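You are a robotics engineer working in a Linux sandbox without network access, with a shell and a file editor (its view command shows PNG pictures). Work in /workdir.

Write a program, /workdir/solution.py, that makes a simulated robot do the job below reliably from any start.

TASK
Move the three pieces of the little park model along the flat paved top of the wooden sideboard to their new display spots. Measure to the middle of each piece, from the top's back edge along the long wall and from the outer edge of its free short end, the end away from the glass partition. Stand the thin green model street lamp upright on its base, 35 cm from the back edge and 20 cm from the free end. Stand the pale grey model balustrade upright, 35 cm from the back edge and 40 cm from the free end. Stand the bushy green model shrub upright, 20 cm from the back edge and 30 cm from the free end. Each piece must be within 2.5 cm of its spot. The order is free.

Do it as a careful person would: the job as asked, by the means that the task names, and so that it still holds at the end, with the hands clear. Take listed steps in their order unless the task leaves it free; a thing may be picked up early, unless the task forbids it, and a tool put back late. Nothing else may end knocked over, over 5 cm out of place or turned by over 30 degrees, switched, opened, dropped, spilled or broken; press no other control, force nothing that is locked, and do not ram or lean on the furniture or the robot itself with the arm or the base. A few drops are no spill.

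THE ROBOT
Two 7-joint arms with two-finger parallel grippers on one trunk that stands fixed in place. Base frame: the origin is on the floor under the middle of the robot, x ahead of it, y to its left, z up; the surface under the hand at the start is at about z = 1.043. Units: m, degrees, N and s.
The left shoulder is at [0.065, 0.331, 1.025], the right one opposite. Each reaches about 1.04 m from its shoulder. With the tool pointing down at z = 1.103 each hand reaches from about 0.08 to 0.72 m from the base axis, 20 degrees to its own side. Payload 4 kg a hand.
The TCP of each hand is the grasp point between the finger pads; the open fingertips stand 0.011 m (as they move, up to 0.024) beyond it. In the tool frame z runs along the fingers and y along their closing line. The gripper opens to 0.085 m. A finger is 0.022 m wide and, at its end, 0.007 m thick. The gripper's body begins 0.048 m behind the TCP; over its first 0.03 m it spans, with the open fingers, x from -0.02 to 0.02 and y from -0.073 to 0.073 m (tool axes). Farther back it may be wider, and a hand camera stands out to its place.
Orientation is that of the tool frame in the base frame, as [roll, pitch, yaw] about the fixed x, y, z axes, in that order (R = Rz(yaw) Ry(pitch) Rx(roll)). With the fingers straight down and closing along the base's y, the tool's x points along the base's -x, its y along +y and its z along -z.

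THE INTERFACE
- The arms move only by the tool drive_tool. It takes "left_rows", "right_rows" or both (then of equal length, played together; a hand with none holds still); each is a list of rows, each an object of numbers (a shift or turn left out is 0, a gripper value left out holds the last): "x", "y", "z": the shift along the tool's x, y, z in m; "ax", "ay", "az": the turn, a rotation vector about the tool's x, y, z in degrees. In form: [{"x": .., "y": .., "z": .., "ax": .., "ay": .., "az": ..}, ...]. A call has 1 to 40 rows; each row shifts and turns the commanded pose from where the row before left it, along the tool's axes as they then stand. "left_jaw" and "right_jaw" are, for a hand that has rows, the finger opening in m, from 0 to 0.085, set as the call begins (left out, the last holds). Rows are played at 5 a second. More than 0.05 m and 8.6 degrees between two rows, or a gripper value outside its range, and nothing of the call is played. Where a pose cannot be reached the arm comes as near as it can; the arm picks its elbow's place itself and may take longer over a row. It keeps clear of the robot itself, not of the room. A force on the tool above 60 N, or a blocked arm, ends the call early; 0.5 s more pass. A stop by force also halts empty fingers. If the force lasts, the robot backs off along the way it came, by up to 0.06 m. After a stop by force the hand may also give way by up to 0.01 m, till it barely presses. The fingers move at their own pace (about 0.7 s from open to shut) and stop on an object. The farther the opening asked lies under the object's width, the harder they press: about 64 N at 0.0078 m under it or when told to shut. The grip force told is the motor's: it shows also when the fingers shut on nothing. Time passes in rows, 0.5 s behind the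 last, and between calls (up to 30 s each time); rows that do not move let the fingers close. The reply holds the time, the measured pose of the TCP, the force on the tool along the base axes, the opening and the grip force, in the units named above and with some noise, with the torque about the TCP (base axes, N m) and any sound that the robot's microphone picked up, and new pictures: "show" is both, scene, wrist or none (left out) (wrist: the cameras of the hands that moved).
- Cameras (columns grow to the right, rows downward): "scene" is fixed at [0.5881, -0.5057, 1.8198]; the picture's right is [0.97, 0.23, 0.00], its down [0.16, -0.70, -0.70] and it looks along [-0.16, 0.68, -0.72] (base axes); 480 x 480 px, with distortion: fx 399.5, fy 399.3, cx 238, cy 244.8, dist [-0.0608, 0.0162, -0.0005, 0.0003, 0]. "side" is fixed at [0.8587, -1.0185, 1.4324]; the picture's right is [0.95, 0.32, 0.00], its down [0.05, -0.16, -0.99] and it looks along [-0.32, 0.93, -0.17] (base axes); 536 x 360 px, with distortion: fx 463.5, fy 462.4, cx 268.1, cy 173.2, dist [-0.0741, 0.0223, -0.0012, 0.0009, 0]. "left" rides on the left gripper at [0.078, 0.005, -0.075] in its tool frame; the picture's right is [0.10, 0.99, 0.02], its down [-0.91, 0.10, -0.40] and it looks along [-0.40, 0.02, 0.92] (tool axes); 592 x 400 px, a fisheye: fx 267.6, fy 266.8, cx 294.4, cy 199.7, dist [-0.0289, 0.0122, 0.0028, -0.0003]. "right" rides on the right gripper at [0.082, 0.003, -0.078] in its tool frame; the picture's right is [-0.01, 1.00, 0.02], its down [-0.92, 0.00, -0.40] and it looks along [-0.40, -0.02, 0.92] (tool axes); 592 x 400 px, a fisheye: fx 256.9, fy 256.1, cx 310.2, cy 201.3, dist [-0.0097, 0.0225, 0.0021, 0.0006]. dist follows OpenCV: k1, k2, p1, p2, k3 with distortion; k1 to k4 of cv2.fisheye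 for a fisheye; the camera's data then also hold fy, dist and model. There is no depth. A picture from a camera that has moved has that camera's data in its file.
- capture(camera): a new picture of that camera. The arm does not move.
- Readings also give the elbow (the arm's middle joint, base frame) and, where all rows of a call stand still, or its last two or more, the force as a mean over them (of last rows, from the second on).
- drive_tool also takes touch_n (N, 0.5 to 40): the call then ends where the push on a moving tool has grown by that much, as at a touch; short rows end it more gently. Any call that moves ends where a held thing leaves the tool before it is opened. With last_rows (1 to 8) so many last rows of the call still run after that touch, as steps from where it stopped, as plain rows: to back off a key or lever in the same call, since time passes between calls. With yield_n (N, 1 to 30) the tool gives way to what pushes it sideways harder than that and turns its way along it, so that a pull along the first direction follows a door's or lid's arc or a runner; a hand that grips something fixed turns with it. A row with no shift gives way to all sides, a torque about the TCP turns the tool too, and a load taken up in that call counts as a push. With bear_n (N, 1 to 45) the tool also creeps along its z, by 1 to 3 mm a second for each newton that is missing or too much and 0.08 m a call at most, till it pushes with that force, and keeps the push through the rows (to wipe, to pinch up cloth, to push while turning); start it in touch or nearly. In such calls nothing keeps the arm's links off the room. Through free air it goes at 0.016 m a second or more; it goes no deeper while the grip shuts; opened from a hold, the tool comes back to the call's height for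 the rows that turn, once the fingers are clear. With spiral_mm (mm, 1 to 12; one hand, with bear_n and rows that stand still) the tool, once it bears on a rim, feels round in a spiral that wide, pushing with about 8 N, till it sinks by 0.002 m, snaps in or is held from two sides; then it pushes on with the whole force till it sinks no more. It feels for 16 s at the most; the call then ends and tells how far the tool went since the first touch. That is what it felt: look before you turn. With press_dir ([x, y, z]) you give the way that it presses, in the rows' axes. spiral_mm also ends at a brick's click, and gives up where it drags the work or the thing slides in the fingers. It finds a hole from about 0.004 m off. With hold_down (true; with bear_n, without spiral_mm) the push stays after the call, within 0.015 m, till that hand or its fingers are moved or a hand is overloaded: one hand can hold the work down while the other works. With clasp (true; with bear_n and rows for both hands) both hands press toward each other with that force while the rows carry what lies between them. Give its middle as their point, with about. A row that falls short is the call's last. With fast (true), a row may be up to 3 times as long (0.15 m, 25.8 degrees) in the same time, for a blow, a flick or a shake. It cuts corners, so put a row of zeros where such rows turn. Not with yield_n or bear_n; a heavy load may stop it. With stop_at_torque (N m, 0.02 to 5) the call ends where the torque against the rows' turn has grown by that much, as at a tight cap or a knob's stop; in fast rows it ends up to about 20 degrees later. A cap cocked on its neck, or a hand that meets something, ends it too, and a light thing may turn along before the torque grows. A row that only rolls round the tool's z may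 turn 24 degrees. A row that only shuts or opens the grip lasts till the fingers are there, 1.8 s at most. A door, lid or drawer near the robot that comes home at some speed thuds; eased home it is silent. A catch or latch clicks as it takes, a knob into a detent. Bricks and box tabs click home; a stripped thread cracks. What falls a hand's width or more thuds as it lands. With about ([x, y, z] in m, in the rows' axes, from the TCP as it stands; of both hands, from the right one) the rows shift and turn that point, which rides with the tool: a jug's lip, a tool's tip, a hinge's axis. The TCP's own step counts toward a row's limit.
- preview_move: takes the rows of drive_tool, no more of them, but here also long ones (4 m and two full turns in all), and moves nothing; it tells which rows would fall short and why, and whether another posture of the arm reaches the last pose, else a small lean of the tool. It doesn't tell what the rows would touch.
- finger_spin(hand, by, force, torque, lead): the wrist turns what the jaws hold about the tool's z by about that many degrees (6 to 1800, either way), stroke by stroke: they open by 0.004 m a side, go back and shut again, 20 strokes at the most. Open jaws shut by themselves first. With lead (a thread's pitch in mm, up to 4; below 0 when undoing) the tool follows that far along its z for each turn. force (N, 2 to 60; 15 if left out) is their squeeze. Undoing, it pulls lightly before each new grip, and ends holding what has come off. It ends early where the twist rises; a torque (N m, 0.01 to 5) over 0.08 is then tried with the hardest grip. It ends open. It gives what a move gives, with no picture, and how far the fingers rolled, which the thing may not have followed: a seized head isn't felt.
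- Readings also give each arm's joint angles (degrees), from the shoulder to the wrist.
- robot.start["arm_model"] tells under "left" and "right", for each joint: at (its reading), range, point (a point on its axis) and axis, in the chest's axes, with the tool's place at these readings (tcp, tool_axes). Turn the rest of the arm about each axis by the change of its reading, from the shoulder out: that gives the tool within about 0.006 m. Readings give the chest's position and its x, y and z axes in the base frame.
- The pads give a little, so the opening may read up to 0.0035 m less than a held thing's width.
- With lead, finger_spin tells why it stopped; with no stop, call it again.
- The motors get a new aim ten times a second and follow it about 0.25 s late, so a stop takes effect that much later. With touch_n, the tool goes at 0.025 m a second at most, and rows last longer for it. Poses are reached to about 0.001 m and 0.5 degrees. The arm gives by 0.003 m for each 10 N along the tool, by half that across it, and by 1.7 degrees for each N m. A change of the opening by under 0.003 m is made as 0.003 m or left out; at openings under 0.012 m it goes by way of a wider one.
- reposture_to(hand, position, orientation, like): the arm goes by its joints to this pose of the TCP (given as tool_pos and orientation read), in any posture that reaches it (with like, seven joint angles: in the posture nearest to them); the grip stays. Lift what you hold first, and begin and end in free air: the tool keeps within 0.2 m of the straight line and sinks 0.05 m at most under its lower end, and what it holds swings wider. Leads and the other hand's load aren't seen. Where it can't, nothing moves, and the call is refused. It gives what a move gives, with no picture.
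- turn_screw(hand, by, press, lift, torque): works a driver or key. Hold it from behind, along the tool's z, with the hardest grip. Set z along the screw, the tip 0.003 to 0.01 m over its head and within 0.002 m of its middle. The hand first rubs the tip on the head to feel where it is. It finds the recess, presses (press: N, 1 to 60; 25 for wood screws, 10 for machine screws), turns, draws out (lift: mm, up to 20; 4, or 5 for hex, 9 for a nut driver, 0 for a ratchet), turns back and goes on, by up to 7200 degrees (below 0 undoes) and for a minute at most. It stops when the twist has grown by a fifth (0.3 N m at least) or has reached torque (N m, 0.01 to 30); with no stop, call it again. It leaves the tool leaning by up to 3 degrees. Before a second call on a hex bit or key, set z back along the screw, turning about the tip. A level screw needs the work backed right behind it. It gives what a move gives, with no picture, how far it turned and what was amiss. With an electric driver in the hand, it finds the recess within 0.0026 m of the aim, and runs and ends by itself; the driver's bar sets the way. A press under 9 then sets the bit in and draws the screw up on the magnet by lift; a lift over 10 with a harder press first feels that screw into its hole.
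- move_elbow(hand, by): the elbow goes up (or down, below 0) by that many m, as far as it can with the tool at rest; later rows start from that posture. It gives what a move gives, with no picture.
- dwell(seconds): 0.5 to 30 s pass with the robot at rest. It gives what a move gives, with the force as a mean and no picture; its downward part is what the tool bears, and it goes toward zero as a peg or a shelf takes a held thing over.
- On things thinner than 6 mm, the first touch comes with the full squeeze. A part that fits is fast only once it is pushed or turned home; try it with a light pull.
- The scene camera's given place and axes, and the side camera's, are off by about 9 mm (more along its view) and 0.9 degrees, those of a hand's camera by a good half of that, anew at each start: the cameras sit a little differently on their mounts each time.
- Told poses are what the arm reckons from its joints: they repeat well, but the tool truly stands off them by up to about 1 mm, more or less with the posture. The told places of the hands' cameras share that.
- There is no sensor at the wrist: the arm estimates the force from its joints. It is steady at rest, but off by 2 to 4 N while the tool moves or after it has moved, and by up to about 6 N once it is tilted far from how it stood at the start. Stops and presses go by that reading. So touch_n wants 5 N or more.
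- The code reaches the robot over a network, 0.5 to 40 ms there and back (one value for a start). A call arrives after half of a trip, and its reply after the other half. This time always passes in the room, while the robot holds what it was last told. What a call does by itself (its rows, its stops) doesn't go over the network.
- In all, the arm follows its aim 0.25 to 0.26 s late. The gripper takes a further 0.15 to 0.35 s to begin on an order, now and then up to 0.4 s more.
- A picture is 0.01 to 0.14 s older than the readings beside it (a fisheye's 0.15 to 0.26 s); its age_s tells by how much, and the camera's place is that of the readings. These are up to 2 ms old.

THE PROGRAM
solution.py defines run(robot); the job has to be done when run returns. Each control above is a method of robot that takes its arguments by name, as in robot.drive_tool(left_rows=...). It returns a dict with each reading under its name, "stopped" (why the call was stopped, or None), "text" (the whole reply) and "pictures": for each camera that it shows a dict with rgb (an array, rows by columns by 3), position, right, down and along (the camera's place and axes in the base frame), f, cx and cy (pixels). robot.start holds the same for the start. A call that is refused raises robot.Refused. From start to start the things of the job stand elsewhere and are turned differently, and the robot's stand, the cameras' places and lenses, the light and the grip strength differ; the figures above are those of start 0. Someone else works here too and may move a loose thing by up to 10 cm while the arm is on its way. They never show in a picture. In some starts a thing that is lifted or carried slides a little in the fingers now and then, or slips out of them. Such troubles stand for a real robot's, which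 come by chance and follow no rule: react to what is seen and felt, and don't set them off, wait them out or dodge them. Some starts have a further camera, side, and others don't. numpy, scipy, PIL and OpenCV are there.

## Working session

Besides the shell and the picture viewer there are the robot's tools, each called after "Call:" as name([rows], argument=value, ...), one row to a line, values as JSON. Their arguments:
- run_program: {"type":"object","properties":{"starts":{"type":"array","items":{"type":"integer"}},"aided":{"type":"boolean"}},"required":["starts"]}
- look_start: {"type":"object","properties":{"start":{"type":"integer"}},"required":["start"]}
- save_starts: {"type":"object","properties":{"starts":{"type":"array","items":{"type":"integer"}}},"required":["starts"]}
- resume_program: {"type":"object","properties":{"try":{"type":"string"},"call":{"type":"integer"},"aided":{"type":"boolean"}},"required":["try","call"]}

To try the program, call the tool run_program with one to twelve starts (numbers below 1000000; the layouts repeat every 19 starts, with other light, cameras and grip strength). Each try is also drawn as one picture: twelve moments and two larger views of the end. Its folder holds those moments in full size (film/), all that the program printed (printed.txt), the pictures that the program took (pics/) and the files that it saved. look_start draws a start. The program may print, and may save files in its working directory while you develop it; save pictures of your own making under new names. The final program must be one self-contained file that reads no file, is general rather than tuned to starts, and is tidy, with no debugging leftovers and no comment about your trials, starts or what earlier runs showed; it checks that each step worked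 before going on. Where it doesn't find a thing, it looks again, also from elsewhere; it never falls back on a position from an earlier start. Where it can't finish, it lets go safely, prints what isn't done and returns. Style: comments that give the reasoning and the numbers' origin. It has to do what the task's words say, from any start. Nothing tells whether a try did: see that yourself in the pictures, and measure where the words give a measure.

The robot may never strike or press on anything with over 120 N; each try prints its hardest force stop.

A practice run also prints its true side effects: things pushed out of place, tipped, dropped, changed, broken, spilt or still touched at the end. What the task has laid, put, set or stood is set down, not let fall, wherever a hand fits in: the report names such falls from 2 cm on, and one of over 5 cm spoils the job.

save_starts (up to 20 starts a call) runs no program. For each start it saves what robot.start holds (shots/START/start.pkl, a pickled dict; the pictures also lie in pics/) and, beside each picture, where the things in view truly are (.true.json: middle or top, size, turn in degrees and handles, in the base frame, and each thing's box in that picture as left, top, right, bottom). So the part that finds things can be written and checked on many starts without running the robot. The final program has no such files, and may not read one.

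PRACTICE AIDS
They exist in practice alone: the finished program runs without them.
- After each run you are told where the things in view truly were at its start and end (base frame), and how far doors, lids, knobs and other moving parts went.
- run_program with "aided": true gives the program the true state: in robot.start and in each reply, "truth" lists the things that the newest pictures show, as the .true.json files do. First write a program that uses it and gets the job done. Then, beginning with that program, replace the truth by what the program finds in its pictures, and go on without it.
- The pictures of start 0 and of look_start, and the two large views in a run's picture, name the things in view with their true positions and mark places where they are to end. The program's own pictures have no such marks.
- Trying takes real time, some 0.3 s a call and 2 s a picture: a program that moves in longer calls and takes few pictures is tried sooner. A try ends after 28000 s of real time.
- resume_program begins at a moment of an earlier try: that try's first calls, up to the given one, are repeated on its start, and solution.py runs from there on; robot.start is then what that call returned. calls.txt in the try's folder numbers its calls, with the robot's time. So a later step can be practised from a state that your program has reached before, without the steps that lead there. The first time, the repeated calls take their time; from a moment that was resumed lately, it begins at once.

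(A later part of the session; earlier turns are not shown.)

```bash
cd /workdir && cat mk.sh && wc -l dev/*.py && cat dev/a_geom.py dev/b_vision.py
```

```text
#!/bin/bash
# mk.sh [extra dev files]: builds solution.py
cd /workdir; cat dev/[a-h]_*.py "$@" > solution.py; python3 -m py_compile solution.py
   159 dev/a_geom.py
   154 dev/b_vision.py
  1179 dev/built.py
   100 dev/c_top.py
   241 dev/d_pieces.py
   189 dev/e_plan.py
   336 dev/f_job.py
    37 dev/m0.py
    47 dev/z_debug.py
  2442 total
"""Move the lamp, balustrade and shrub of the park model to their display spots.

1. Both hand cameras survey the sideboard. Matching its paving between the
   pictures corrects the cameras' mounts and gives the top's height; the outline
   of the paving gives the edges from which the spots are measured.
2. Each piece is located by fitting a simple solid model to its colours.
3. A search over grasps and routes picks the move that keeps best clear of the
   walls and the other pieces. The piece is seen again just before the grasp,
   carried low, set down by touch and measured once more where it stands.

Lengths are in metres, angles in degrees, places in the robot's base frame.
"""
import itertools
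from collections import namedtuple

import cv2
import numpy as np
from scipy.optimize import least_squares, minimize
from scipy.spatial.distance import cdist
from scipy.spatial.transform import Rotation

# The task's spots: distance from the back edge, distance from the free end.
SPOTS = {"lamp": (0.35, 0.20), "balustrade": (0.35, 0.40), "shrub": (0.20, 0.30)}
TOLERANCE = 0.025

HANDS = ("left", "right")
UP = np.array([0.0, 0.0, 1.0])


class Trouble(Exception):
    """A step did not work; the message says what was seen or felt."""


# ---------------------------------------------------------------- geometry

def turn(axis, degrees):
    """Rotation matrix about a unit axis."""
    return cv2.Rodrigues(np.asarray(axis, float) * np.radians(degrees))[0]


def unit(vector):
    return vector / np.linalg.norm(vector, axis=-1, keepdims=True)


def bearing(vector):
    return np.degrees(np.arctan2(vector[1], vector[0]))


def wrap(degrees):
    return (degrees + 180) % 360 - 180


class Pose(namedtuple("Pose", "p R")):
    """A frame: its origin p, and its axes as the columns of R."""

    def carry(self, points):
        """Points of this frame, expressed in the parent frame."""
        return np.asarray(points) @ self.R.T + self.p

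    def local(self, points):
        """Points of the parent frame, expressed in this frame."""
        return (np.asarray(points) - self.p) @ self.R

    def times(self, other):
        return Pose(self.carry(other.p), self.R @ other.R)

    def inverse(self):
        return Pose(-self.p @ self.R, self.R.T)

    def shifted(self, by):
        return Pose(self.p + by, self.R)

    def backed(self, distance):
        """The tool drawn back along its fingers."""
        return self.shifted(-distance * self.R[:, 2])

    def turn_to(self, other):
        """Rotation vector, in degrees and own axes, that leads to the other pose."""
        return np.degrees(Rotation.from_matrix(self.R.T @ other.R).as_rotvec())

    def steps_to(self, other, step, angle):
        """Evenly spaced poses on the straight way to the other, which is the last."""
        spin = self.turn_to(other)
        count = max(np.linalg.norm(other.p - self.p) / step, np.linalg.norm(spin) / angle, 1)
        shares = np.linspace(0, 1, int(np.ceil(count)) + 1)[1:]
        return [Pose(self.p + s * (other.p - self.p), self.R @ turn(spin, s)) for s in shares]


def attitude(heading, tilt):
    """Tool axes with the jaws closing level and the fingers swung from straight
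    down toward the heading by the tilt. The camera is then on the upper side."""
    return turn(UP, heading) @ turn([0, 1, 0], -tilt) @ np.diag([1.0, -1.0, -1.0])


def chain(start, end, radius, count):
    """Balls (x, y, z, radius) in a row, to stand for a rod."""
    return np.column_stack([np.linspace(start, end, count), np.full(count, radius)])


def placed(pose, balls):
    return np.column_stack([pose.carry(balls[:, :3]), balls[:, 3]])


# ---------------------------------------------------------------- the robot's shape

OPEN = 0.085


def fingertip(opening):
    """How far the fingertips stand beyond the TCP: they swing on an arc from
    0.011 when open to 0.024 when shut."""
    return 0.024 - 0.013 * (opening / OPEN) ** 2


def hand_balls(opening):
    """The hand as balls in the tool frame: the fingers from the gripper's data,
    the parts behind them as measured in the fixed cameras' pictures."""
    half, tip = opening / 2, fingertip(opening)
    balls = []
    for side in (-1, 1):
        balls += [(x, side * (half + 0.004), tip - back, 0.006)
                  for x in (-0.006, 0.006) for back in (0.005, 0.015)]
        balls += [(0, side * (half + 0.008), tip - 0.028, 0.012),
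                  (0, side * (half + 0.014), tip - 0.047, 0.016),
                  (0, side * (half / 2 + 0.031), -0.062, 0.021),  # outer finger link
                  (0, side * (half / 2 + 0.010), -0.062, 0.017),  # inner finger link
                  (0, side * 0.047, -0.090, 0.022),               # knuckle
                  (-0.042, side * 0.012, -0.107, 0.026),          # box opposite the camera
                  (0.072, side * 0.022, -0.135, 0.036)]           # housing behind the camera
    balls += [(0, 0, -0.090, 0.038), (0.088, 0, -0.087, 0.029)]   # palm, camera
    return np.vstack([balls, chain([0, 0, -0.125], [0, 0, -0.31], 0.048, 6)])


def link_balls(shoulder, elbow, wrist):
    return np.vstack([chain(shoulder, elbow, 0.055, 9), chain(elbow, wrist, 0.055, 8)])


def tool_pose(reading, hand):
    axes = Rotation.from_euler("xyz", reading[hand + "_orientation"], degrees=True).as_matrix()
    return Pose(np.array(reading[hand + "_tool_pos"], float), axes)


class Arm:
    """An arm's link lengths, from the arm model that the robot reports."""

    def __init__(self, start, hand):
        model = start["arm_model"][hand]
        chest = Pose(np.array(start["chest position"]), np.array(start["chest axes"]).T)
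        shoulder, elbow, wrist = chest.carry([model["point"][k] for k in (1, 3, 5)])
        self.hand, self.shoulder = hand, shoulder
        self.upper = np.linalg.norm(elbow - shoulder)
        self.fore = np.linalg.norm(wrist - elbow)
        self.tool = np.linalg.norm(chest.carry(model["tcp"]) - wrist)

    def balls(self, reading):
        """Arm and hand as they stand at a reading."""
        pose = tool_pose(reading, self.hand)
        links = link_balls(self.shoulder, reading[self.hand + "_elbow"], pose.backed(self.tool).p)
        return np.vstack([placed(pose, hand_balls(reading[self.hand + "_grip_width"])), links])


# ---------------------------------------------------------------- pictures

class View:
    """One picture with its lens, its camera's place and the robot's parts in it."""

    def __init__(self, camera, picture, robot_balls, mount=np.zeros(6)):
        self.camera, self.picture, self.robot_balls = camera, picture, robot_balls
        self.rgb = np.ascontiguousarray(picture["rgb"])
        axes = np.column_stack([picture[k] for k in ("right", "down", "along")])
        self.told = Pose(np.array(picture["position"], float), Rotation.from_matrix(axes).as_matrix())
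        self.focal = np.array([picture["f"], picture.get("fy", picture["f"])])
        self.centre = np.array([picture["cx"], picture["cy"]])
        self.dist = np.array(picture.get("dist", np.zeros(5)), float)
        self.fisheye = picture.get("model") == "fisheye"
        self.remount(mount)

    def pose_with(self, mount):
        """The camera's frame after a correction: a shift and a rotation vector."""
        return self.told.times(Pose(mount[:3], turn(mount[3:], 1)))

    def remount(self, mount):
        """Apply a correction, and mark the pixels that show the room, not the robot."""
        self.pose = self.pose_with(mount)
        rows, cols = self.rgb.shape[:2]
        coarse = np.stack(np.meshgrid(np.arange(1.5, cols, 4), np.arange(1.5, rows, 4)), -1)
        rays = self.rays(coarse)
        centres = self.pose.local(self.robot_balls[:, :3])
        ranges = np.linalg.norm(centres, axis=1)
        radii = self.robot_balls[:, 3] * 1.15 + 0.002  # the balls fit the parts only roughly
        apart = ranges > radii + 0.04                  # leaves out the camera's own housing
        cones = np.sqrt(1 - (radii[apart] / ranges[apart]) ** 2)
        free = (rays @ unit(centres[apart]).T < cones).all(-1)
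        if self.fisheye:  # its picture is black outside a circle as wide as the frame
            free &= np.linalg.norm(coarse - self.centre, axis=-1) < cols / 2 - 12
        self.free = cv2.resize(free.astype(np.float32), (cols, rows)) > 0.75
        self.sight = cv2.resize((rays @ self.pose.R.T).astype(np.float32), (cols, rows))

    def rays(self, pixels):
        """Unit lines of sight through the pixels, in the camera's axes."""
        flat = ((pixels - self.centre) / self.focal).reshape(-1, 1, 2)
        undistort = cv2.fisheye.undistortPoints if self.fisheye else cv2.undistortPoints
        ideal = undistort(flat, np.eye(3), self.dist).reshape(pixels.shape)
        return unit(np.concatenate([ideal, np.ones_like(ideal[..., :1])], -1))

    def project(self, points):
        x, y, z = np.moveaxis(self.pose.local(points), -1, 0)
        k = self.dist
        if self.fisheye:
            off_axis = np.hypot(x, y) + 1e-9
            angle = np.minimum(np.arctan2(off_axis, z), 1.6)
            a2 = angle ** 2
            gain = angle * (1 + a2 * (k[0] + a2 * (k[1] + a2 * (k[2] + a2 * k[3])))) / off_axis
            u, v = x * gain, y * gain
        else:
            x, y = x / np.maximum(z, 0.01), y / np.maximum(z, 0.01)
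            r2 = np.minimum(x * x + y * y, 2)  # the polynomial only holds within the frame
            gain = 1 + r2 * (k[0] + r2 * (k[1] + r2 * k[4]))
            u = x * gain + 2 * k[2] * x * y + k[3] * (r2 + 2 * x * x)
            v = y * gain + 2 * k[3] * x * y + k[2] * (r2 + 2 * y * y)
        return np.stack([u, v], -1) * self.focal + self.centre

    def sample(self, points, *layers):
        """Values of picture-sized layers at a 2-D grid of points; 0 outside the frame."""
        pixels = self.project(points).astype(np.float32)
        return [cv2.remap(layer.astype(np.float32), pixels, None, cv2.INTER_LINEAR) for layer in layers]


def on_level(origin, sight, height):
    """Where lines of sight meet a level plane (far away for those that rise)."""
    return origin + sight * (height - origin[2]) / np.minimum(sight[..., 2:], -1e-3)


def level_grid(xs, ys, height):
    return np.stack(np.broadcast_arrays(xs[:, None], ys[None, :], height), -1)


# ---------------------------------------------------------------- calibration

ROUGH_HEIGHT = 1.043  # from the robot's description; only the first guess of the fit
CELL = 0.002          # plan-view resolution: several cells to a paving stone
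PLAN_X = np.arange(0.15, 1.15, CELL)  # all that the arms can reach, and a margin
PLAN_Y = np.arange(-0.65, 0.95, CELL)


def paving_matches(views, height, reach):
    """Patches of the level plane that two pictures share, as rays in each camera.
    They are sought within `reach` cells of where the cameras' places put them."""
    grid = level_grid(PLAN_X, PLAN_Y, height)
    half = 14  # a patch spans a dozen stones: enough to tell it from its neighbours
    wide = half + reach
    plans = []
    for view in views:
        grey, free = view.sample(grid, np.log(view.rgb.mean(-1) + 8), view.free)
        detail = cv2.GaussianBlur(grey, (0, 0), 1) - cv2.GaussianBlur(grey, (0, 0), 8)
        whole = cv2.erode((free > 0.99).astype(np.uint8), np.ones((2 * half + 5,) * 2, np.uint8))
        plans.append((view, detail, whole))
    matches = []
    for (one, detail1, whole1), (two, detail2, whole2) in itertools.combinations(plans, 2):
        pairs = []
        for i, j in itertools.product(range(wide, len(PLAN_X) - wide, 25), range(wide, len(PLAN_Y) - wide, 25)):
            if not (whole1[i, j] and whole2[i, j]):
                continue
            fit = cv2.matchTemplate(detail2[i - wide:i + wide + 1, j - wide:j + wide + 1],
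                                    detail1[i - half:i + half + 1, j - half:j + half + 1], cv2.TM_CCOEFF_NORMED)
            a, b = np.unravel_index(fit.argmax(), fit.shape)
            if fit[a, b] < 0.75 or min(a, b) == 0 or max(a, b) == 2 * reach:
                continue
            before, after = fit[[a - 1, a], [b, b - 1]], fit[[a + 1, a], [b, b + 1]]
            between = (after - before) / (2 * (2 * fit[a, b] - before - after) + 1e-6)  # parabola's peak
            shift = (np.array([a, b]) - reach + between) * CELL
            pairs.append((grid[i, j], grid[i, j] + np.append(shift, 0)))
        if len(pairs) >= 5:
            here, there = np.swapaxes(pairs, 0, 1)
            matches.append((one, one.rays(one.project(here)), two, two.rays(two.project(there))))
    return matches


def calibrate(views):
    """Fit the cameras' mount errors and the top's height so that all pictures agree
    on the paving. Returns the mounts, the height and the points that agree."""
    cameras = sorted({view.camera for view in views})
    # The stated mount errors keep what the pictures leave open near zero.
    spread = np.concatenate([np.repeat((0.005, 0.5) if c in HANDS else (0.009, 0.9), 3) for c in cameras] + [[0.02]])

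    def unpack(scaled):
        values = scaled * spread
        return dict(zip(cameras, values[:-1].reshape(-1, 6))), ROUGH_HEIGHT + values[-1]

    def landings(scaled, matches):
        mounts, height = unpack(scaled)
        poses = {view: view.pose_with(mounts[view.camera]) for view in views}
        return [np.vstack([on_level(poses[m[k]].p, m[k + 1] @ poses[m[k]].R.T, height) for m in matches])
                for k in (0, 2)]

    def misfit(scaled, matches, noise):
        here, there = landings(scaled, matches)
        return np.concatenate([(here - there)[:, :2].ravel() / noise, scaled])

    scaled, height = np.zeros(len(spread)), ROUGH_HEIGHT
    for reach, noise in ((22, 0.004), (4, 0.0015)):  # the raw errors add up to some 4 cm
        matches = paving_matches(views, height, reach)
        if not matches:
            raise Trouble("no paving is seen in two pictures")
        scaled = least_squares(misfit, scaled, args=(matches, noise), loss="soft_l1").x
        mounts, height = unpack(scaled)
        for view in views:
            view.remount(mounts[view.camera])
    here, there = landings(scaled, matches)
    agree = np.linalg.norm(here - there, axis=1) < 0.003
    if agree.sum() < 100 or agree.mean() < 0.6:
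        raise Trouble("the pictures do not agree on the paving")
    return mounts, height, here[agree]
```

```bash
cd /workdir && cat dev/c_top.py dev/d_pieces.py
```

```text
# ---------------------------------------------------------------- colours and the top

def ramp(value, zero, one):
    return np.clip((value - zero) / (one - zero), 0, 1)


def relative_colours(view, paved_points):
    """Log ratios red/green and blue/green, and log brightness, all counted from the
    paving's own: that takes out each camera's colour cast and exposure."""
    logs = np.log(cv2.GaussianBlur(view.rgb.astype(np.float32), (0, 0), 0.7) + 8)
    samples, free = view.sample(paved_points[None], logs, view.free)
    if (free > 0.9).sum() < 20:
        return None
    red, green, blue = np.moveaxis(logs - np.median(samples[free > 0.9], axis=0), -1, 0)
    return red - green, blue - green, green


class Top:
    """The sideboard's top. Its frame lies at the paving's corner between the back
    edge and the free end, x toward the wall (the paving has x < 0), y toward the
    partition."""

    # Measured in plan views of the sideboard, outward from the paving's outline.
    BACK_RIM, END_RIM = 0.005, 0.011  # the wooden rim, whose outer edges the task means
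    WALL, PARTITION = 0.010, 0.022
    UPSTAND, UPSTAND_HEIGHT, UPSTAND_LENGTH = 0.002, 0.100, 0.41  # green glass at the far end

    def __init__(self, frame, depth, length):
        self.frame, self.depth, self.length, self.height = frame, depth, length, frame.p[2]

    def grid(self, cell, inset=0.0):
        return self.frame.carry(level_grid(np.arange(inset - self.depth, -inset, cell),
                                           np.arange(inset, self.length - inset, cell), 0.0))

    def spot(self, from_back, from_end):
        return self.frame.carry([self.BACK_RIM - from_back, from_end - self.END_RIM, 0])

    def measure(self, point):
        x, y, _ = self.frame.local(point)
        return self.BACK_RIM - x, y + self.END_RIM

    def inset(self, points):
        """How far inside the paving's outline the points lie."""
        x, y, _ = np.moveaxis(self.frame.local(points), -1, 0)
        return np.minimum(np.minimum(-x, x + self.depth), np.minimum(y, self.length - y))

    def is_backdrop(self, origin, sight):
        """Which lines of sight end on the paving or on the green upstand."""
        start, along = self.frame.local(origin), sight @ self.frame.R
        x, _, z = np.moveaxis(start + along * (self.length - start[1]) / np.maximum(along[..., 1:2], 1e-3), -1, 0)
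        upstand = (-self.UPSTAND_LENGTH + 0.02 < x) & (x < -0.01) & (-0.01 < z) & (z < self.UPSTAND_HEIGHT - 0.01)
        return upstand | (self.inset(on_level(origin, sight, self.height)) > 0.004)

    def wall_gap(self, balls):
        """Each ball's distance from the wall, the partition and the upstand."""
        x, y, z = np.moveaxis(self.frame.local(balls[..., :3]), -1, 0)
        outside = np.array([-self.UPSTAND_LENGTH - x, self.length + self.UPSTAND - y, z - self.UPSTAND_HEIGHT])
        upstand = np.linalg.norm(np.maximum(outside, 0), axis=0)
        return np.minimum(np.minimum(self.WALL - x, self.length + self.PARTITION - y), upstand) - balls[..., 3]


def find_top(views, height, paved_points):
    """Fit a rectangle to the part of the plane that has the paving's colour."""
    grid = level_grid(PLAN_X, PLAN_Y, height)
    votes, weights = np.zeros(grid.shape[:2]), np.full(grid.shape[:2], 1e-6)
    for view in views:
        colours = relative_colours(view, paved_points)
        if colours is None:
            continue
        red, blue, light = colours
        paving = ramp(abs(red), 0.14, 0.08) * ramp(abs(blue), 0.20, 0.12) * ramp(light, -1.1, -0.8)
        paved, free = view.sample(grid, paving, view.free)
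        weight = free / np.linalg.norm(grid - view.pose.p, axis=-1) ** 3  # pixels to a cell
        votes += weight * paved
        weights += weight
    mask = cv2.morphologyEx((votes > weights / 2).astype(np.uint8), cv2.MORPH_OPEN, np.ones((11, 11), np.uint8))
    contours = cv2.findContours(mask, cv2.RETR_EXTERNAL, cv2.CHAIN_APPROX_NONE)[0]
    if not contours:
        raise Trouble("the paved top is not found")
    cols, rows = max(contours, key=cv2.contourArea)[:, 0].T
    # Where the pictures end, the outline is no edge of the top.
    seen = cv2.erode((weights > 0.1).astype(np.uint8), np.ones((9, 9), np.uint8))[rows, cols] > 0
    outline = grid[rows, cols][seen]
    if len(outline) < 100:
        raise Trouble("the top's edges are not in view")

    def offsets(fit):
        x, y, _ = (outline @ turn(UP, fit[0])).T
        return np.abs([x - fit[1], y - fit[2], x - fit[3], y - fit[4]])

    angle = (cv2.minAreaRect(outline[:, :2].astype(np.float32))[2] + 45) % 90 - 45  # the robot faces the wall
    bounds = np.percentile((outline @ turn(UP, angle))[:, :2], [5, 95], axis=0)
    fit = least_squares(lambda f: offsets(f).min(0), np.append(angle, bounds), loss="cauchy", f_scale=0.002).x
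    angle, front, end, back, far = fit
    if ((offsets(fit) < 0.004).sum(1) * CELL).min() < 0.15:
        raise Trouble("an edge of the top is not clearly seen")
    axes = turn(UP, angle)
    return Top(Pose(axes @ [back, end, height], axes), back - front, far - end)


# ---------------------------------------------------------------- the pieces

def box(xs, ys, zs):
    return np.array(list(itertools.product(xs, ys, zs)), float)


def turned(profile, x=0.0):
    """Corners of a round part with an upright axis, from (radius, height) pairs."""
    angles = np.radians(np.arange(0, 360, 30))
    return np.array([(x + r * np.cos(a), r * np.sin(a), z) for r, z in profile for a in angles])


def ball(x, y, z, radius):
    latitudes = np.radians(np.arange(-75, 90, 30))
    return radius * turned(zip(np.cos(latitudes), np.sin(latitudes))) + (x, y, z)


# Shapes as measured in rectified close-ups, at a middling size; each piece's own
# size is fitted. A piece's origin is on its underside, below its middle.
GLOBE_HEIGHT = 0.137
PILLAR_X = -0.0445
LEAF_CLUMPS = np.array([  # x, y, z and radius in mm
    (20, 26, 26, 12), (-20, 18, 27, 10), (-11, 1, 29, 12), (11, 7, 30, 9), (20, -9, 30, 11),
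    (-22, -18, 36, 13), (-9, -29, 39, 7), (-13, 13, 42, 9), (-8, 0, 55, 9), (-15, -24, 55, 10),
    (8, 12, 56, 10), (-29, 5, 57, 7), (-18, 23, 60, 12)]) / 1000
SIZES = {"lamp": (0.060, 0.032, 0.150), "balustrade": (0.120, 0.070, 0.090), "shrub": (0.064, 0.064, 0.072)}
PARTS = {  # convex parts with their materials; later ones cover earlier ones, seen from above
    "lamp": [("lime", turned([(0.016, 0), (0.013, 0.009)])),
             ("lime", turned([(0.0065, 0.009), (0.004, 0.125)])),
             ("sign", box((-0.030, 0.030), (-0.0045, 0.0045), (0.084, 0.114))),
             ("white", ball(0, 0, GLOBE_HEIGHT, 0.0128))],
    "balustrade": [("bars", box((-0.059, 0.059), (-0.034, -0.031), (0, 0.038))),
                   ("bars", box((-0.059, 0.059), (0.031, 0.034), (0, 0.038))),
                   ("pale", box((-0.060, 0.060), (-0.035, 0.035), (0, 0.005))),
                   ("pale", turned([(0.0125, 0.005), (0.0125, 0.073), (0.007, 0.084)], PILLAR_X)),
                   ("gold", ball(PILLAR_X, 0, 0.092, 0.0062))],
    "shrub": [("pot", turned([(0.021, 0), (0.023, 0.014)]))] + [("leaf", ball(*clump)) for clump in LEAF_CLUMPS],
}
# Which of the three axes share a scale factor.
STRETCH = {"lamp": [0, 0, 1], "balustrade": [0, 1, 2], "shrub": [0, 0, 0]}
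# A few telling points of each piece, for the coarse search.
MARKS = {
    "lamp": [("lime", (0, 0, z)) for z in (0.005, 0.025, 0.045, 0.065)]
    + [("sign", (x, 0, 0.099)) for x in (-0.022, 0.022)] + [("white", (0, 0, GLOBE_HEIGHT))] * 2,
    "balustrade": [("pale", (x, y, 0.005)) for x in (-0.052, -0.02, 0.02, 0.052) for y in (-0.028, 0, 0.028)]
    + [("pale", (PILLAR_X, 0, z)) for z in (0.055, 0.065, 0.075)] + [("gold", (PILLAR_X, 0, 0.092))],
    "shrub": [("leaf", clump[:3]) for clump in LEAF_CLUMPS],
}
# The ways a piece can rest: upright first, then on its sides.
UPRIGHT = Pose(np.zeros(3), np.eye(3))
RESTS = {"lamp": [UPRIGHT, Pose(0.0155 * UP, turn([1, 0, 0], -91))],
         "balustrade": [UPRIGHT] + [Pose(0.035 * UP, turn([1, 0, 0], a)) for a in (-90, 90)],
         "shrub": [UPRIGHT, Pose(0.032 * UP, turn([1, 0, 0], -90))]}


class Piece(namedtuple("Piece", "name pose scale")):
    """A piece as it is believed to be: its frame and its size against the model's."""

    def at(self, pose):
        return self._replace(pose=pose)

    def points(self, model_points):
        return self.pose.carry(np.asarray(model_points) * self.scale)

    @property
    def middle(self):
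        return self.points(SIZES[self.name][2] / 2 * UP)

    @property
    def lowest(self):
        return min(self.points(corners)[:, 2].min() for _, corners in PARTS[self.name])

    @property
    def lean(self):
        return np.degrees(np.arccos(np.clip(self.pose.R[2, 2], -1, 1)))


def add_evidence(view, top):
    """Give the view one map for each material: positive where a pixel speaks for
    it, negative where against, 0 where it can't tell. False if there's no paving
    in view to judge colours by. The limits lie between the colours' measured ranges."""
    colours = relative_colours(view, top.grid(0.015, 0.01).reshape(-1, 3))
    if colours is None:
        return False
    red, blue, light = colours
    green = ramp(red, -0.10, -0.28) * ramp(blue, 0.02, -0.10)  # the glass upstand is bluer
    lime = green * ramp(light, -0.25, 0.05)
    leaf = green * ramp(light, 0.30, 0.10)
    pale = ramp(blue + 0.15 * light, 0.08, 0.20) * ramp(light, -0.25, 0.0) * ramp(red, -0.45, -0.3)
    white = pale * ramp(light, 0.30, 0.65)
    crimson = ramp(red + blue, 0.12, 0.25) * ramp(red, -0.04, 0.06) * ramp(blue, -0.08, 0.03)  # wood is yellower
    # The sign's red face blurs to brown where it meets its green frame: bridge that seam.
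    sign = cv2.morphologyEx(np.maximum(crimson, lime), cv2.MORPH_CLOSE, np.ones((5, 5), np.uint8))
    gold = ramp(blue, -0.08, -0.22) * ramp(red, -0.22, -0.12) * ramp(light, -0.1, 0.15)
    pot = ramp(red, 0.05, 0.15) * ramp(light, -0.2, -0.45)
    # Beyond the sideboard, the room has pale walls and brown wood of its own.
    trust = np.where(top.is_backdrop(view.pose.p, view.sight), 1, 0.1)
    # A pixel with any piece's colour may be one piece hiding another.
    doubt = 1 - 0.7 * np.maximum.reduce([green, pale, sign])

    def evidence(match, reward=1.0, penalty=1.0):
        return ((match * reward - (1 - match) * penalty * doubt) * view.free).astype(np.float32)

    view.evidence = {
        "lime": evidence(lime),
        "sign": evidence(sign, 1.0, 1 - pale),    # its letters are white
        "white": evidence(white, trust),
        "pale": evidence(pale, trust),
        "bars": evidence(pale, trust, 0.4),       # one sees through between the bars
        "gold": evidence(gold, 4 * trust, 0.5),   # small, but it pins the pillar down
        "leaf": evidence(leaf),
        "pot": evidence(pot, trust, 0.25),
    }
    return True


class Closeup:
    """A view's evidence round one place, redrawn as by a plain camera aimed there."""

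    PIXEL, HALF = 0.0012, 90  # 22 cm across: the longest piece and room to shift it

    def __init__(self, view, target):
        along = unit(target - view.pose.p)
        right = unit(np.cross(view.pose.R[:, 1], along))
        distance = np.linalg.norm(target - view.pose.p)
        self.pose = Pose(view.pose.p, np.column_stack([right, np.cross(along, right), along]))
        self.focal = distance / self.PIXEL
        steps = np.arange(-self.HALF, self.HALF) * self.PIXEL
        points = self.pose.carry(np.swapaxes(level_grid(steps, steps, distance), 0, 1))
        *maps, self.free = view.sample(points, *view.evidence.values(), view.free)
        self.maps = dict(zip(view.evidence, maps))
        self.weight = min(1.0, view.focal[0] / self.focal)  # coarse pictures count for less

    def judge(self, piece):
        """The evidence summed over the piece's outline, and the area seen of it."""
        canvas = np.zeros(self.free.shape, np.uint8)
        labels = {}
        relative = piece.at(self.pose.inverse().times(piece.pose))
        for material, corners in PARTS[piece.name]:
            label = labels.setdefault(material, len(labels) + 1)
            local = relative.points(corners)
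            pixels = local[:, :2] / np.maximum(local[:, 2:], 0.01) * self.focal + self.HALF
            cv2.fillConvexPoly(canvas, cv2.convexHull((pixels * 16).astype(np.int32)), label, shift=4)
        total = sum(self.maps[material][canvas == label].sum() for material, label in labels.items())
        return self.weight * np.array([total, self.free[canvas > 0].sum()])


def closeups(views, piece):
    shots = [Closeup(view, piece.middle) for view in views]
    return [shot for shot in shots if shot.judge(piece)[1] > 0]


def support(views, piece):
    """The evidence for a piece at its place, and the area that it rests on."""
    return sum((shot.judge(piece) for shot in closeups(views, piece)), np.zeros(2))


def refine(views, piece, resize=False, loose=False):
    """Shift and turn a piece on the top till it best fits the pictures. With `resize`
    its size is fitted too, with `loose` its height and lean (as in the hand)."""
    shots = closeups(views, piece)
    # Shift, rotation vector and scale factors, in steps that move an outline by some 3 mm.
    steps = np.array([0.003] * 3 + [3, 3, 6] + [0.04] * 3)
    free = [0, 1, 5] + [2, 3, 4] * loose + [6 + k for k in set(STRETCH[piece.name])] * resize
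    middle = piece.middle

    def varied(values):
        change = np.zeros(9)
        change[free] = values * steps[free]
        spin = turn(change[3:6], 1)
        pose = Pose(middle + change[:3] + spin @ (piece.pose.p - middle), spin @ piece.pose.R)
        return Piece(piece.name, pose, piece.scale + change[6:][STRETCH[piece.name]])

    def cost(values):
        trial = varied(values)
        oddness = (((trial.scale - 1) / 0.08) ** 4).sum()  # sizes differ by some percent only
        return 10 * oddness * len(shots) - sum(shot.judge(trial)[0] for shot in shots)

    best = np.zeros(len(free))
    for span in (1.5, -1.0, 0.5):  # restarts, since the pixel grid makes the cost rough
        simplex = np.vstack([best, best + span * np.eye(len(free))])
        best = minimize(cost, best, method="Nelder-Mead",
                        options={"initial_simplex": simplex, "xatol": 0.08, "fatol": 3, "maxfev": 200}).x
    return varied(best)


def guesses(views, top, name, scale, rest):
    """Search the whole top for a piece that rests in a given way: for each turn, the
    place where its marks fit best. Yields the best few whose turns really differ."""
    cell = 0.004
    grid = top.grid(cell)
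    marks = []
    for material, point in MARKS[name]:
        point = rest.carry(point * scale)
        total, count = np.sum([view.sample(grid + point[2] * UP, view.evidence[material], view.free)
                               for view in views], axis=0)
        marks.append((point, cv2.GaussianBlur(total / (count + 1), (0, 0), 0.8)))
    found = {}
    for yaw in range(0, 360, 8):
        total = np.zeros(grid.shape[:2])
        for point, plan in marks:
            x, y, _ = turn(UP, yaw) @ point / cell
            total += cv2.warpAffine(plan, np.array([[1, 0, -y], [0, 1, -x]]), total.shape[::-1])
        place = grid[np.unravel_index(total.argmax(), total.shape)]
        found[yaw] = Piece(name, Pose(place, top.frame.R @ turn(UP, yaw)).times(rest), scale)
    ranked = sorted(found, key=lambda yaw: -support(views, found[yaw])[0])
    for _ in range(3):
        yield found[ranked[0]]
        ranked = [yaw for yaw in ranked if abs(wrap(yaw - ranked[0])) > 35]


# Evidence per pixel of outline: a piece in full view gets about the first figure or more,
# and wrong places stay under the second.
CLEAR_MATCH = {"lamp": 0.45, "balustrade": 0.65, "shrub": 0.60}
LEAST_MATCH = {"lamp": 0.15, "balustrade": 0.35, "shrub": 0.35}
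LEAST_AREA = 200  # pixels of close-up: about a fifth of the lamp's outline


def match(views, piece):
    """How well the pictures bear a piece out; None where they show too little of its place."""
    total, area = support(views, piece)
    return total / area if area > LEAST_AREA else None


def locate(views, top, name, known=None):
    """The piece as these pictures show it, or None. Without `known`, its size is fitted too."""
    options = []
    if known is not None:
        near = refine(views, known)
        if (match(views, near) or 0) > CLEAR_MATCH[name] and np.linalg.norm(near.middle - known.middle) < 0.008:
            return near
        options.append((near, 1.05))  # in doubt it has stayed as it was
    scale = np.ones(3) if known is None else known.scale
    for rest in RESTS[name]:
        odds = 1.0 if rest is UPRIGHT else 0.9  # and in doubt it stands
        options += [(refine(views, guess, resize=known is None), odds)
                    for guess in guesses(views, top, name, scale, rest)]
    best, _ = max(options, key=lambda option: support(views, option[0])[0] * option[1])
    return best if (match(views, best) or 0) > LEAST_MATCH[name] else None
```

```bash
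cd /workdir && cat dev/e_plan.py
```

```text
# ---------------------------------------------------------------- planning

CARRY_HEIGHT = 0.018  # clear of the paving, yet a piece that slips falls next to nothing
STANDOFF = 0.075      # the last straight stretch before a grasp, and the first after it
TRAVEL_HEIGHT = 0.22  # the TCP's, so that the fingertips pass over the lamp
LEAST_GAP, GOOD_GAP = 0.004, 0.035  # about the error of a fit; enough not to think about

# What fills space, as balls: the part that is gripped, and what the fingers must miss.
CORES = {
    "lamp": np.vstack([chain((0, 0, 0.02), (0, 0, 0.12), 0.007, 9), [(0, 0, GLOBE_HEIGHT, 0.0135)]]),
    "balustrade": chain((PILLAR_X, 0, 0.014), (PILLAR_X, 0, 0.085), 0.0145, 6),
    "shrub": np.column_stack([turned([(0.021, 0.035), (0.021, 0.062)]), np.full(24, 0.012)]),
}
FRINGES = {
    "lamp": np.vstack([chain((-0.024, 0, z), (0.024, 0, z), 0.008, 5) for z in (0.091, 0.107)]
                      + [np.column_stack([turned([(0.010, 0.006)]), np.full(12, 0.007)])]),
    "balustrade": np.vstack([chain((-0.053, y, z), (0.053, y, z), 0.010, 8)
                             for y in (-0.028, 0.028) for z in (0.009, 0.030)]),
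    "shrub": np.vstack([LEAF_CLUMPS, np.column_stack([turned([(0.015, 0.007)]), np.full(12, 0.008)])]),
}

# A hold: the point between the pads (in the piece's frame), how far short of it the
# TCP stays, the width there, the opening to come in with, how far under the width to
# close (some 6 N a millimetre), and the tilts of the tool against the piece's axis.
Hold = namedtuple("Hold", "point short width opening squeeze tilts")
STANDING_HOLDS = {
    # By its globe the lamp hangs plumb, and the hand stays above the other pieces.
    "lamp": Hold((0, 0, GLOBE_HEIGHT), 0.004, 0.0255, 0.055, 0.006, (15, 25, 35, 45, 55, 65)),
    # The railings are nearly as wide as the jaws open. The pillar is off-centre, so grip it firmly.
    "balustrade": Hold((PILLAR_X, 0, 0.064), 0.002, 0.0265, 0.050, 0.008, (10, 20, 30, 40, 50, 60)),
    # High up, since deeper in the hand the leaves would foul the finger links.
    "shrub": Hold((0, 0, 0.057), 0.003, 0.064, OPEN, 0.005, (15, 25, 35, 45, 52, 60)),
}
# A fallen piece is taken from above, so that the hand is nearly level once it stands.
FALLEN_HOLDS = {
    "lamp": Hold((0, 0, 0.066), 0.014, 0.011, 0.040, 0.008, (62, 70, 78)),
    "balustrade": Hold((PILLAR_X, 0, 0.062), 0.004, 0.0265, 0.050, 0.008, (55, 65, 75)),
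    "shrub": Hold((0, 0, 0.050), 0.004, 0.064, OPEN, 0.007, (55, 62, 70)),
}

# `grasp` is the tool's pose in the piece's frame, `stations` the piece's poses on its way.
Move = namedtuple("Move", "cost hand piece hold grasp stations")


def piece_balls(piece, *tables):
    balls = np.vstack([table[piece.name] for table in tables or (CORES, FRINGES)])
    return np.column_stack([piece.points(balls[:, :3]), balls[:, 3] * piece.scale[0]])


def gap(balls, others):
    return (cdist(balls[:, :3], others[:, :3]) - balls[:, 3:] - others[:, 3]).min()


def carry_path(piece, grasp, stations, top):
    """Tool poses that take a held piece by the stations, its lowest point at carrying height."""
    tools = [station.times(grasp) for station in stations]
    path = tools[:1] + [pose for a, b in zip(tools, tools[1:]) for pose in a.steps_to(b, 0.025, 8)]
    lowest = [piece.at(pose.times(grasp.inverse())).lowest for pose in path]
    return [pose.shifted((top.height + CARRY_HEIGHT - low) * UP) for pose, low in zip(path, lowest)]


def hover_over(tool, arm, top):
    """The tool raised to travelling height, and drawn in as far as the arm needs for that."""
    raised = tool.shifted(max(0, top.height + TRAVEL_HEIGHT - tool.p[2]) * UP)
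    wrist = raised.backed(arm.tool).p - arm.shoulder
    outward = wrist * (1, 1, 0)
    limit = np.sqrt(max(0, (arm.upper + arm.fore - 0.04) ** 2 - wrist[2] ** 2))
    return raised.shifted(-max(0, np.linalg.norm(outward) - limit) * unit(outward))


class Planner:
    """Weighs the ways for one arm to move one piece past the obstacles (balls)."""

    def __init__(self, top, arm, piece, obstacles):
        self.top, self.arm, self.piece, self.obstacles = top, arm, piece, obstacles
        self.hold = (STANDING_HOLDS if piece.lean < 45 else FALLEN_HOLDS)[piece.name]
        self.open_hand = hand_balls(self.hold.opening)
        self.shut_hand = hand_balls(self.hold.width * piece.scale[0])

    def posture(self, tool):
        """How awkward a tool pose is for the arm with its elbow up, and the arm's links."""
        arm = self.arm
        wrist = tool.backed(arm.tool).p
        span = np.linalg.norm(wrist - arm.shoulder)
        slack = arm.upper + arm.fore - span
        if slack < 0.012 or span < 0.33 or wrist[0] < arm.shoulder[0] + 0.05:
            return np.inf, None
        out = (wrist - arm.shoulder) / span
        along = (span ** 2 + arm.upper ** 2 - arm.fore ** 2) / (2 * span)
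        elbow = arm.shoulder + along * out + np.sqrt(arm.upper ** 2 - along ** 2) * unit(UP - out[2] * out)
        bend = np.degrees(np.arccos(np.clip(unit(wrist - elbow) @ tool.R[:, 2], -1, 1)))
        twist = abs(wrap(bearing(tool.R[:, 1]) + 90 - bearing(out)))
        if bend > 110 or twist > 135:  # the wrist's joints end at 117 and 175 degrees
            return np.inf, None
        # A straight elbow or a straight wrist leaves the arm little freedom.
        cost = (max(0, 0.05 - slack) / 0.025) ** 2 + (max(0, 30 - bend) / 15) ** 2 + (twist / 70) ** 2
        return cost, link_balls(arm.shoulder, elbow, wrist)

    def clearance(self, balls):
        return min(gap(balls, self.obstacles), self.top.wall_gap(balls).min())

    def sweep(self, tools, hand, load=None):
        """The cost of the postures and of the gaps along some tool poses."""
        # A load may have stood closer to something than it is allowed to come again.
        excused = 0 if load is None else max(0, 0.012 - self.clearance(placed(tools[0], load)))
        awkward, crowded = [], []
        for tool in tools:
            cost, links = self.posture(tool)
            if links is None:
                return np.inf
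            balls = np.vstack([placed(tool, hand), links])
            # Fingertips may come close to the paving; the bulkier a part, the less so.
            over = balls[self.top.inset(balls[:, :3]) > -balls[:, 3] - 0.02]
            if (over[:, 2] - 1.25 * over[:, 3] < self.top.height).any():
                return np.inf
            distance = self.clearance(balls)
            if load is not None:
                fading = ramp(np.linalg.norm(tool.p - tools[0].p), 0.08, 0.02)
                distance = min(distance, self.clearance(placed(tool, load)) + excused * fading)
            if distance < LEAST_GAP:
                return np.inf
            awkward.append(cost)
            crowded.append((max(0, GOOD_GAP - distance) / 0.01) ** 3)
        return max(awkward) + 0.25 * max(crowded) + 0.1 * sum(crowded)

    def visit(self, tool):
        """The cost of coming down to a grasp with open jaws, or of leaving it."""
        near = tool.backed(STANDOFF)
        way = [tool] + tool.steps_to(near, 0.02, 90) + near.steps_to(hover_over(near, self.arm, self.top), 0.03, 90)
        return self.sweep(way, self.open_hand)

    def grasps(self):
        """The grasps by which the piece can be taken where it is, with their costs."""
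        piece, hold = self.piece, self.hold
        fringe = piece_balls(piece.at(UPRIGHT), FRINGES)
        for heading, tilt in itertools.product(range(0, 360, 10), hold.tilts):
            grasp = Pose(hold.point * piece.scale, attitude(heading, tilt)).backed(hold.short)
            room = min(gap(placed(grasp, hand), fringe) for hand in (self.open_hand, self.shut_hand))
            if piece.name == "shrub":  # leaves are bound to be touched: the less the better
                cost = (min(0, room) / 0.004) ** 2
            else:
                cost = np.inf if room < 0.001 else (max(0, 0.007 - room) / 0.003) ** 2
            if piece.name == "balustrade":  # closing along its length, the pads bear its overhang
                cost += 5 * np.cos(np.radians(heading)) ** 2
            if cost < np.inf:
                cost += (tilt / 50) ** 2 + self.visit(piece.pose.times(grasp))
            if cost < np.inf:
                yield cost, grasp

    def route(self, grasp, end):
        """The best way to carry the piece to a pose: straight, or round by one corner."""
        piece, top, start = self.piece, self.top, self.piece.pose
        load = piece_balls(piece.at(grasp.inverse()))

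        def cost(stations):
            return self.sweep(carry_path(piece, grasp, stations, top), self.shut_hand, load)

        best = cost([start, end]), [start, end]
        corners = top.grid(0.07, 0.05).reshape(-1, 3)
        legs = cdist(corners, [start.p, end.p])
        detours = 0.3 + (legs.sum(1) - np.linalg.norm(end.p - start.p)) / 0.08
        for k in np.argsort(detours)[:60]:
            if detours[k] >= best[0]:
                break
            corner = Pose(corners[k], start.R @ turn(start.turn_to(end), legs[k, 0] / legs[k].sum()))
            best = min(best, (detours[k] + cost([start, corner, end]), [start, corner, end]), key=lambda b: b[0])
        return best

    def best_move(self, ends):
        """The cheapest move that leaves the piece in one of these poses, or None."""
        pairs = []
        for cost, grasp in sorted(self.grasps(), key=lambda g: g[0])[:40]:
            options = [(cost + self.visit(end.times(grasp)), grasp, end) for end in ends]
            pairs += sorted(options, key=lambda o: o[0])[:2]
        best = None
        for rank, (cost, grasp, end) in enumerate(sorted(pairs, key=lambda p: p[0])[:20]):
            if cost == np.inf or best and (rank >= 4 or cost >= best.cost):
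                break
            extra, stations = self.route(grasp, end)
            if cost + extra < (best.cost if best else np.inf):
                best = Move(cost + extra, self.arm.hand, self.piece, self.hold, grasp, stations)
        return best


def all_round(place, rest=UPRIGHT, step=15):
    """A piece's poses at a place, turned every way."""
    return [Pose(place, turn(UP, yaw)).times(rest) for yaw in range(0, 360, step)]
```

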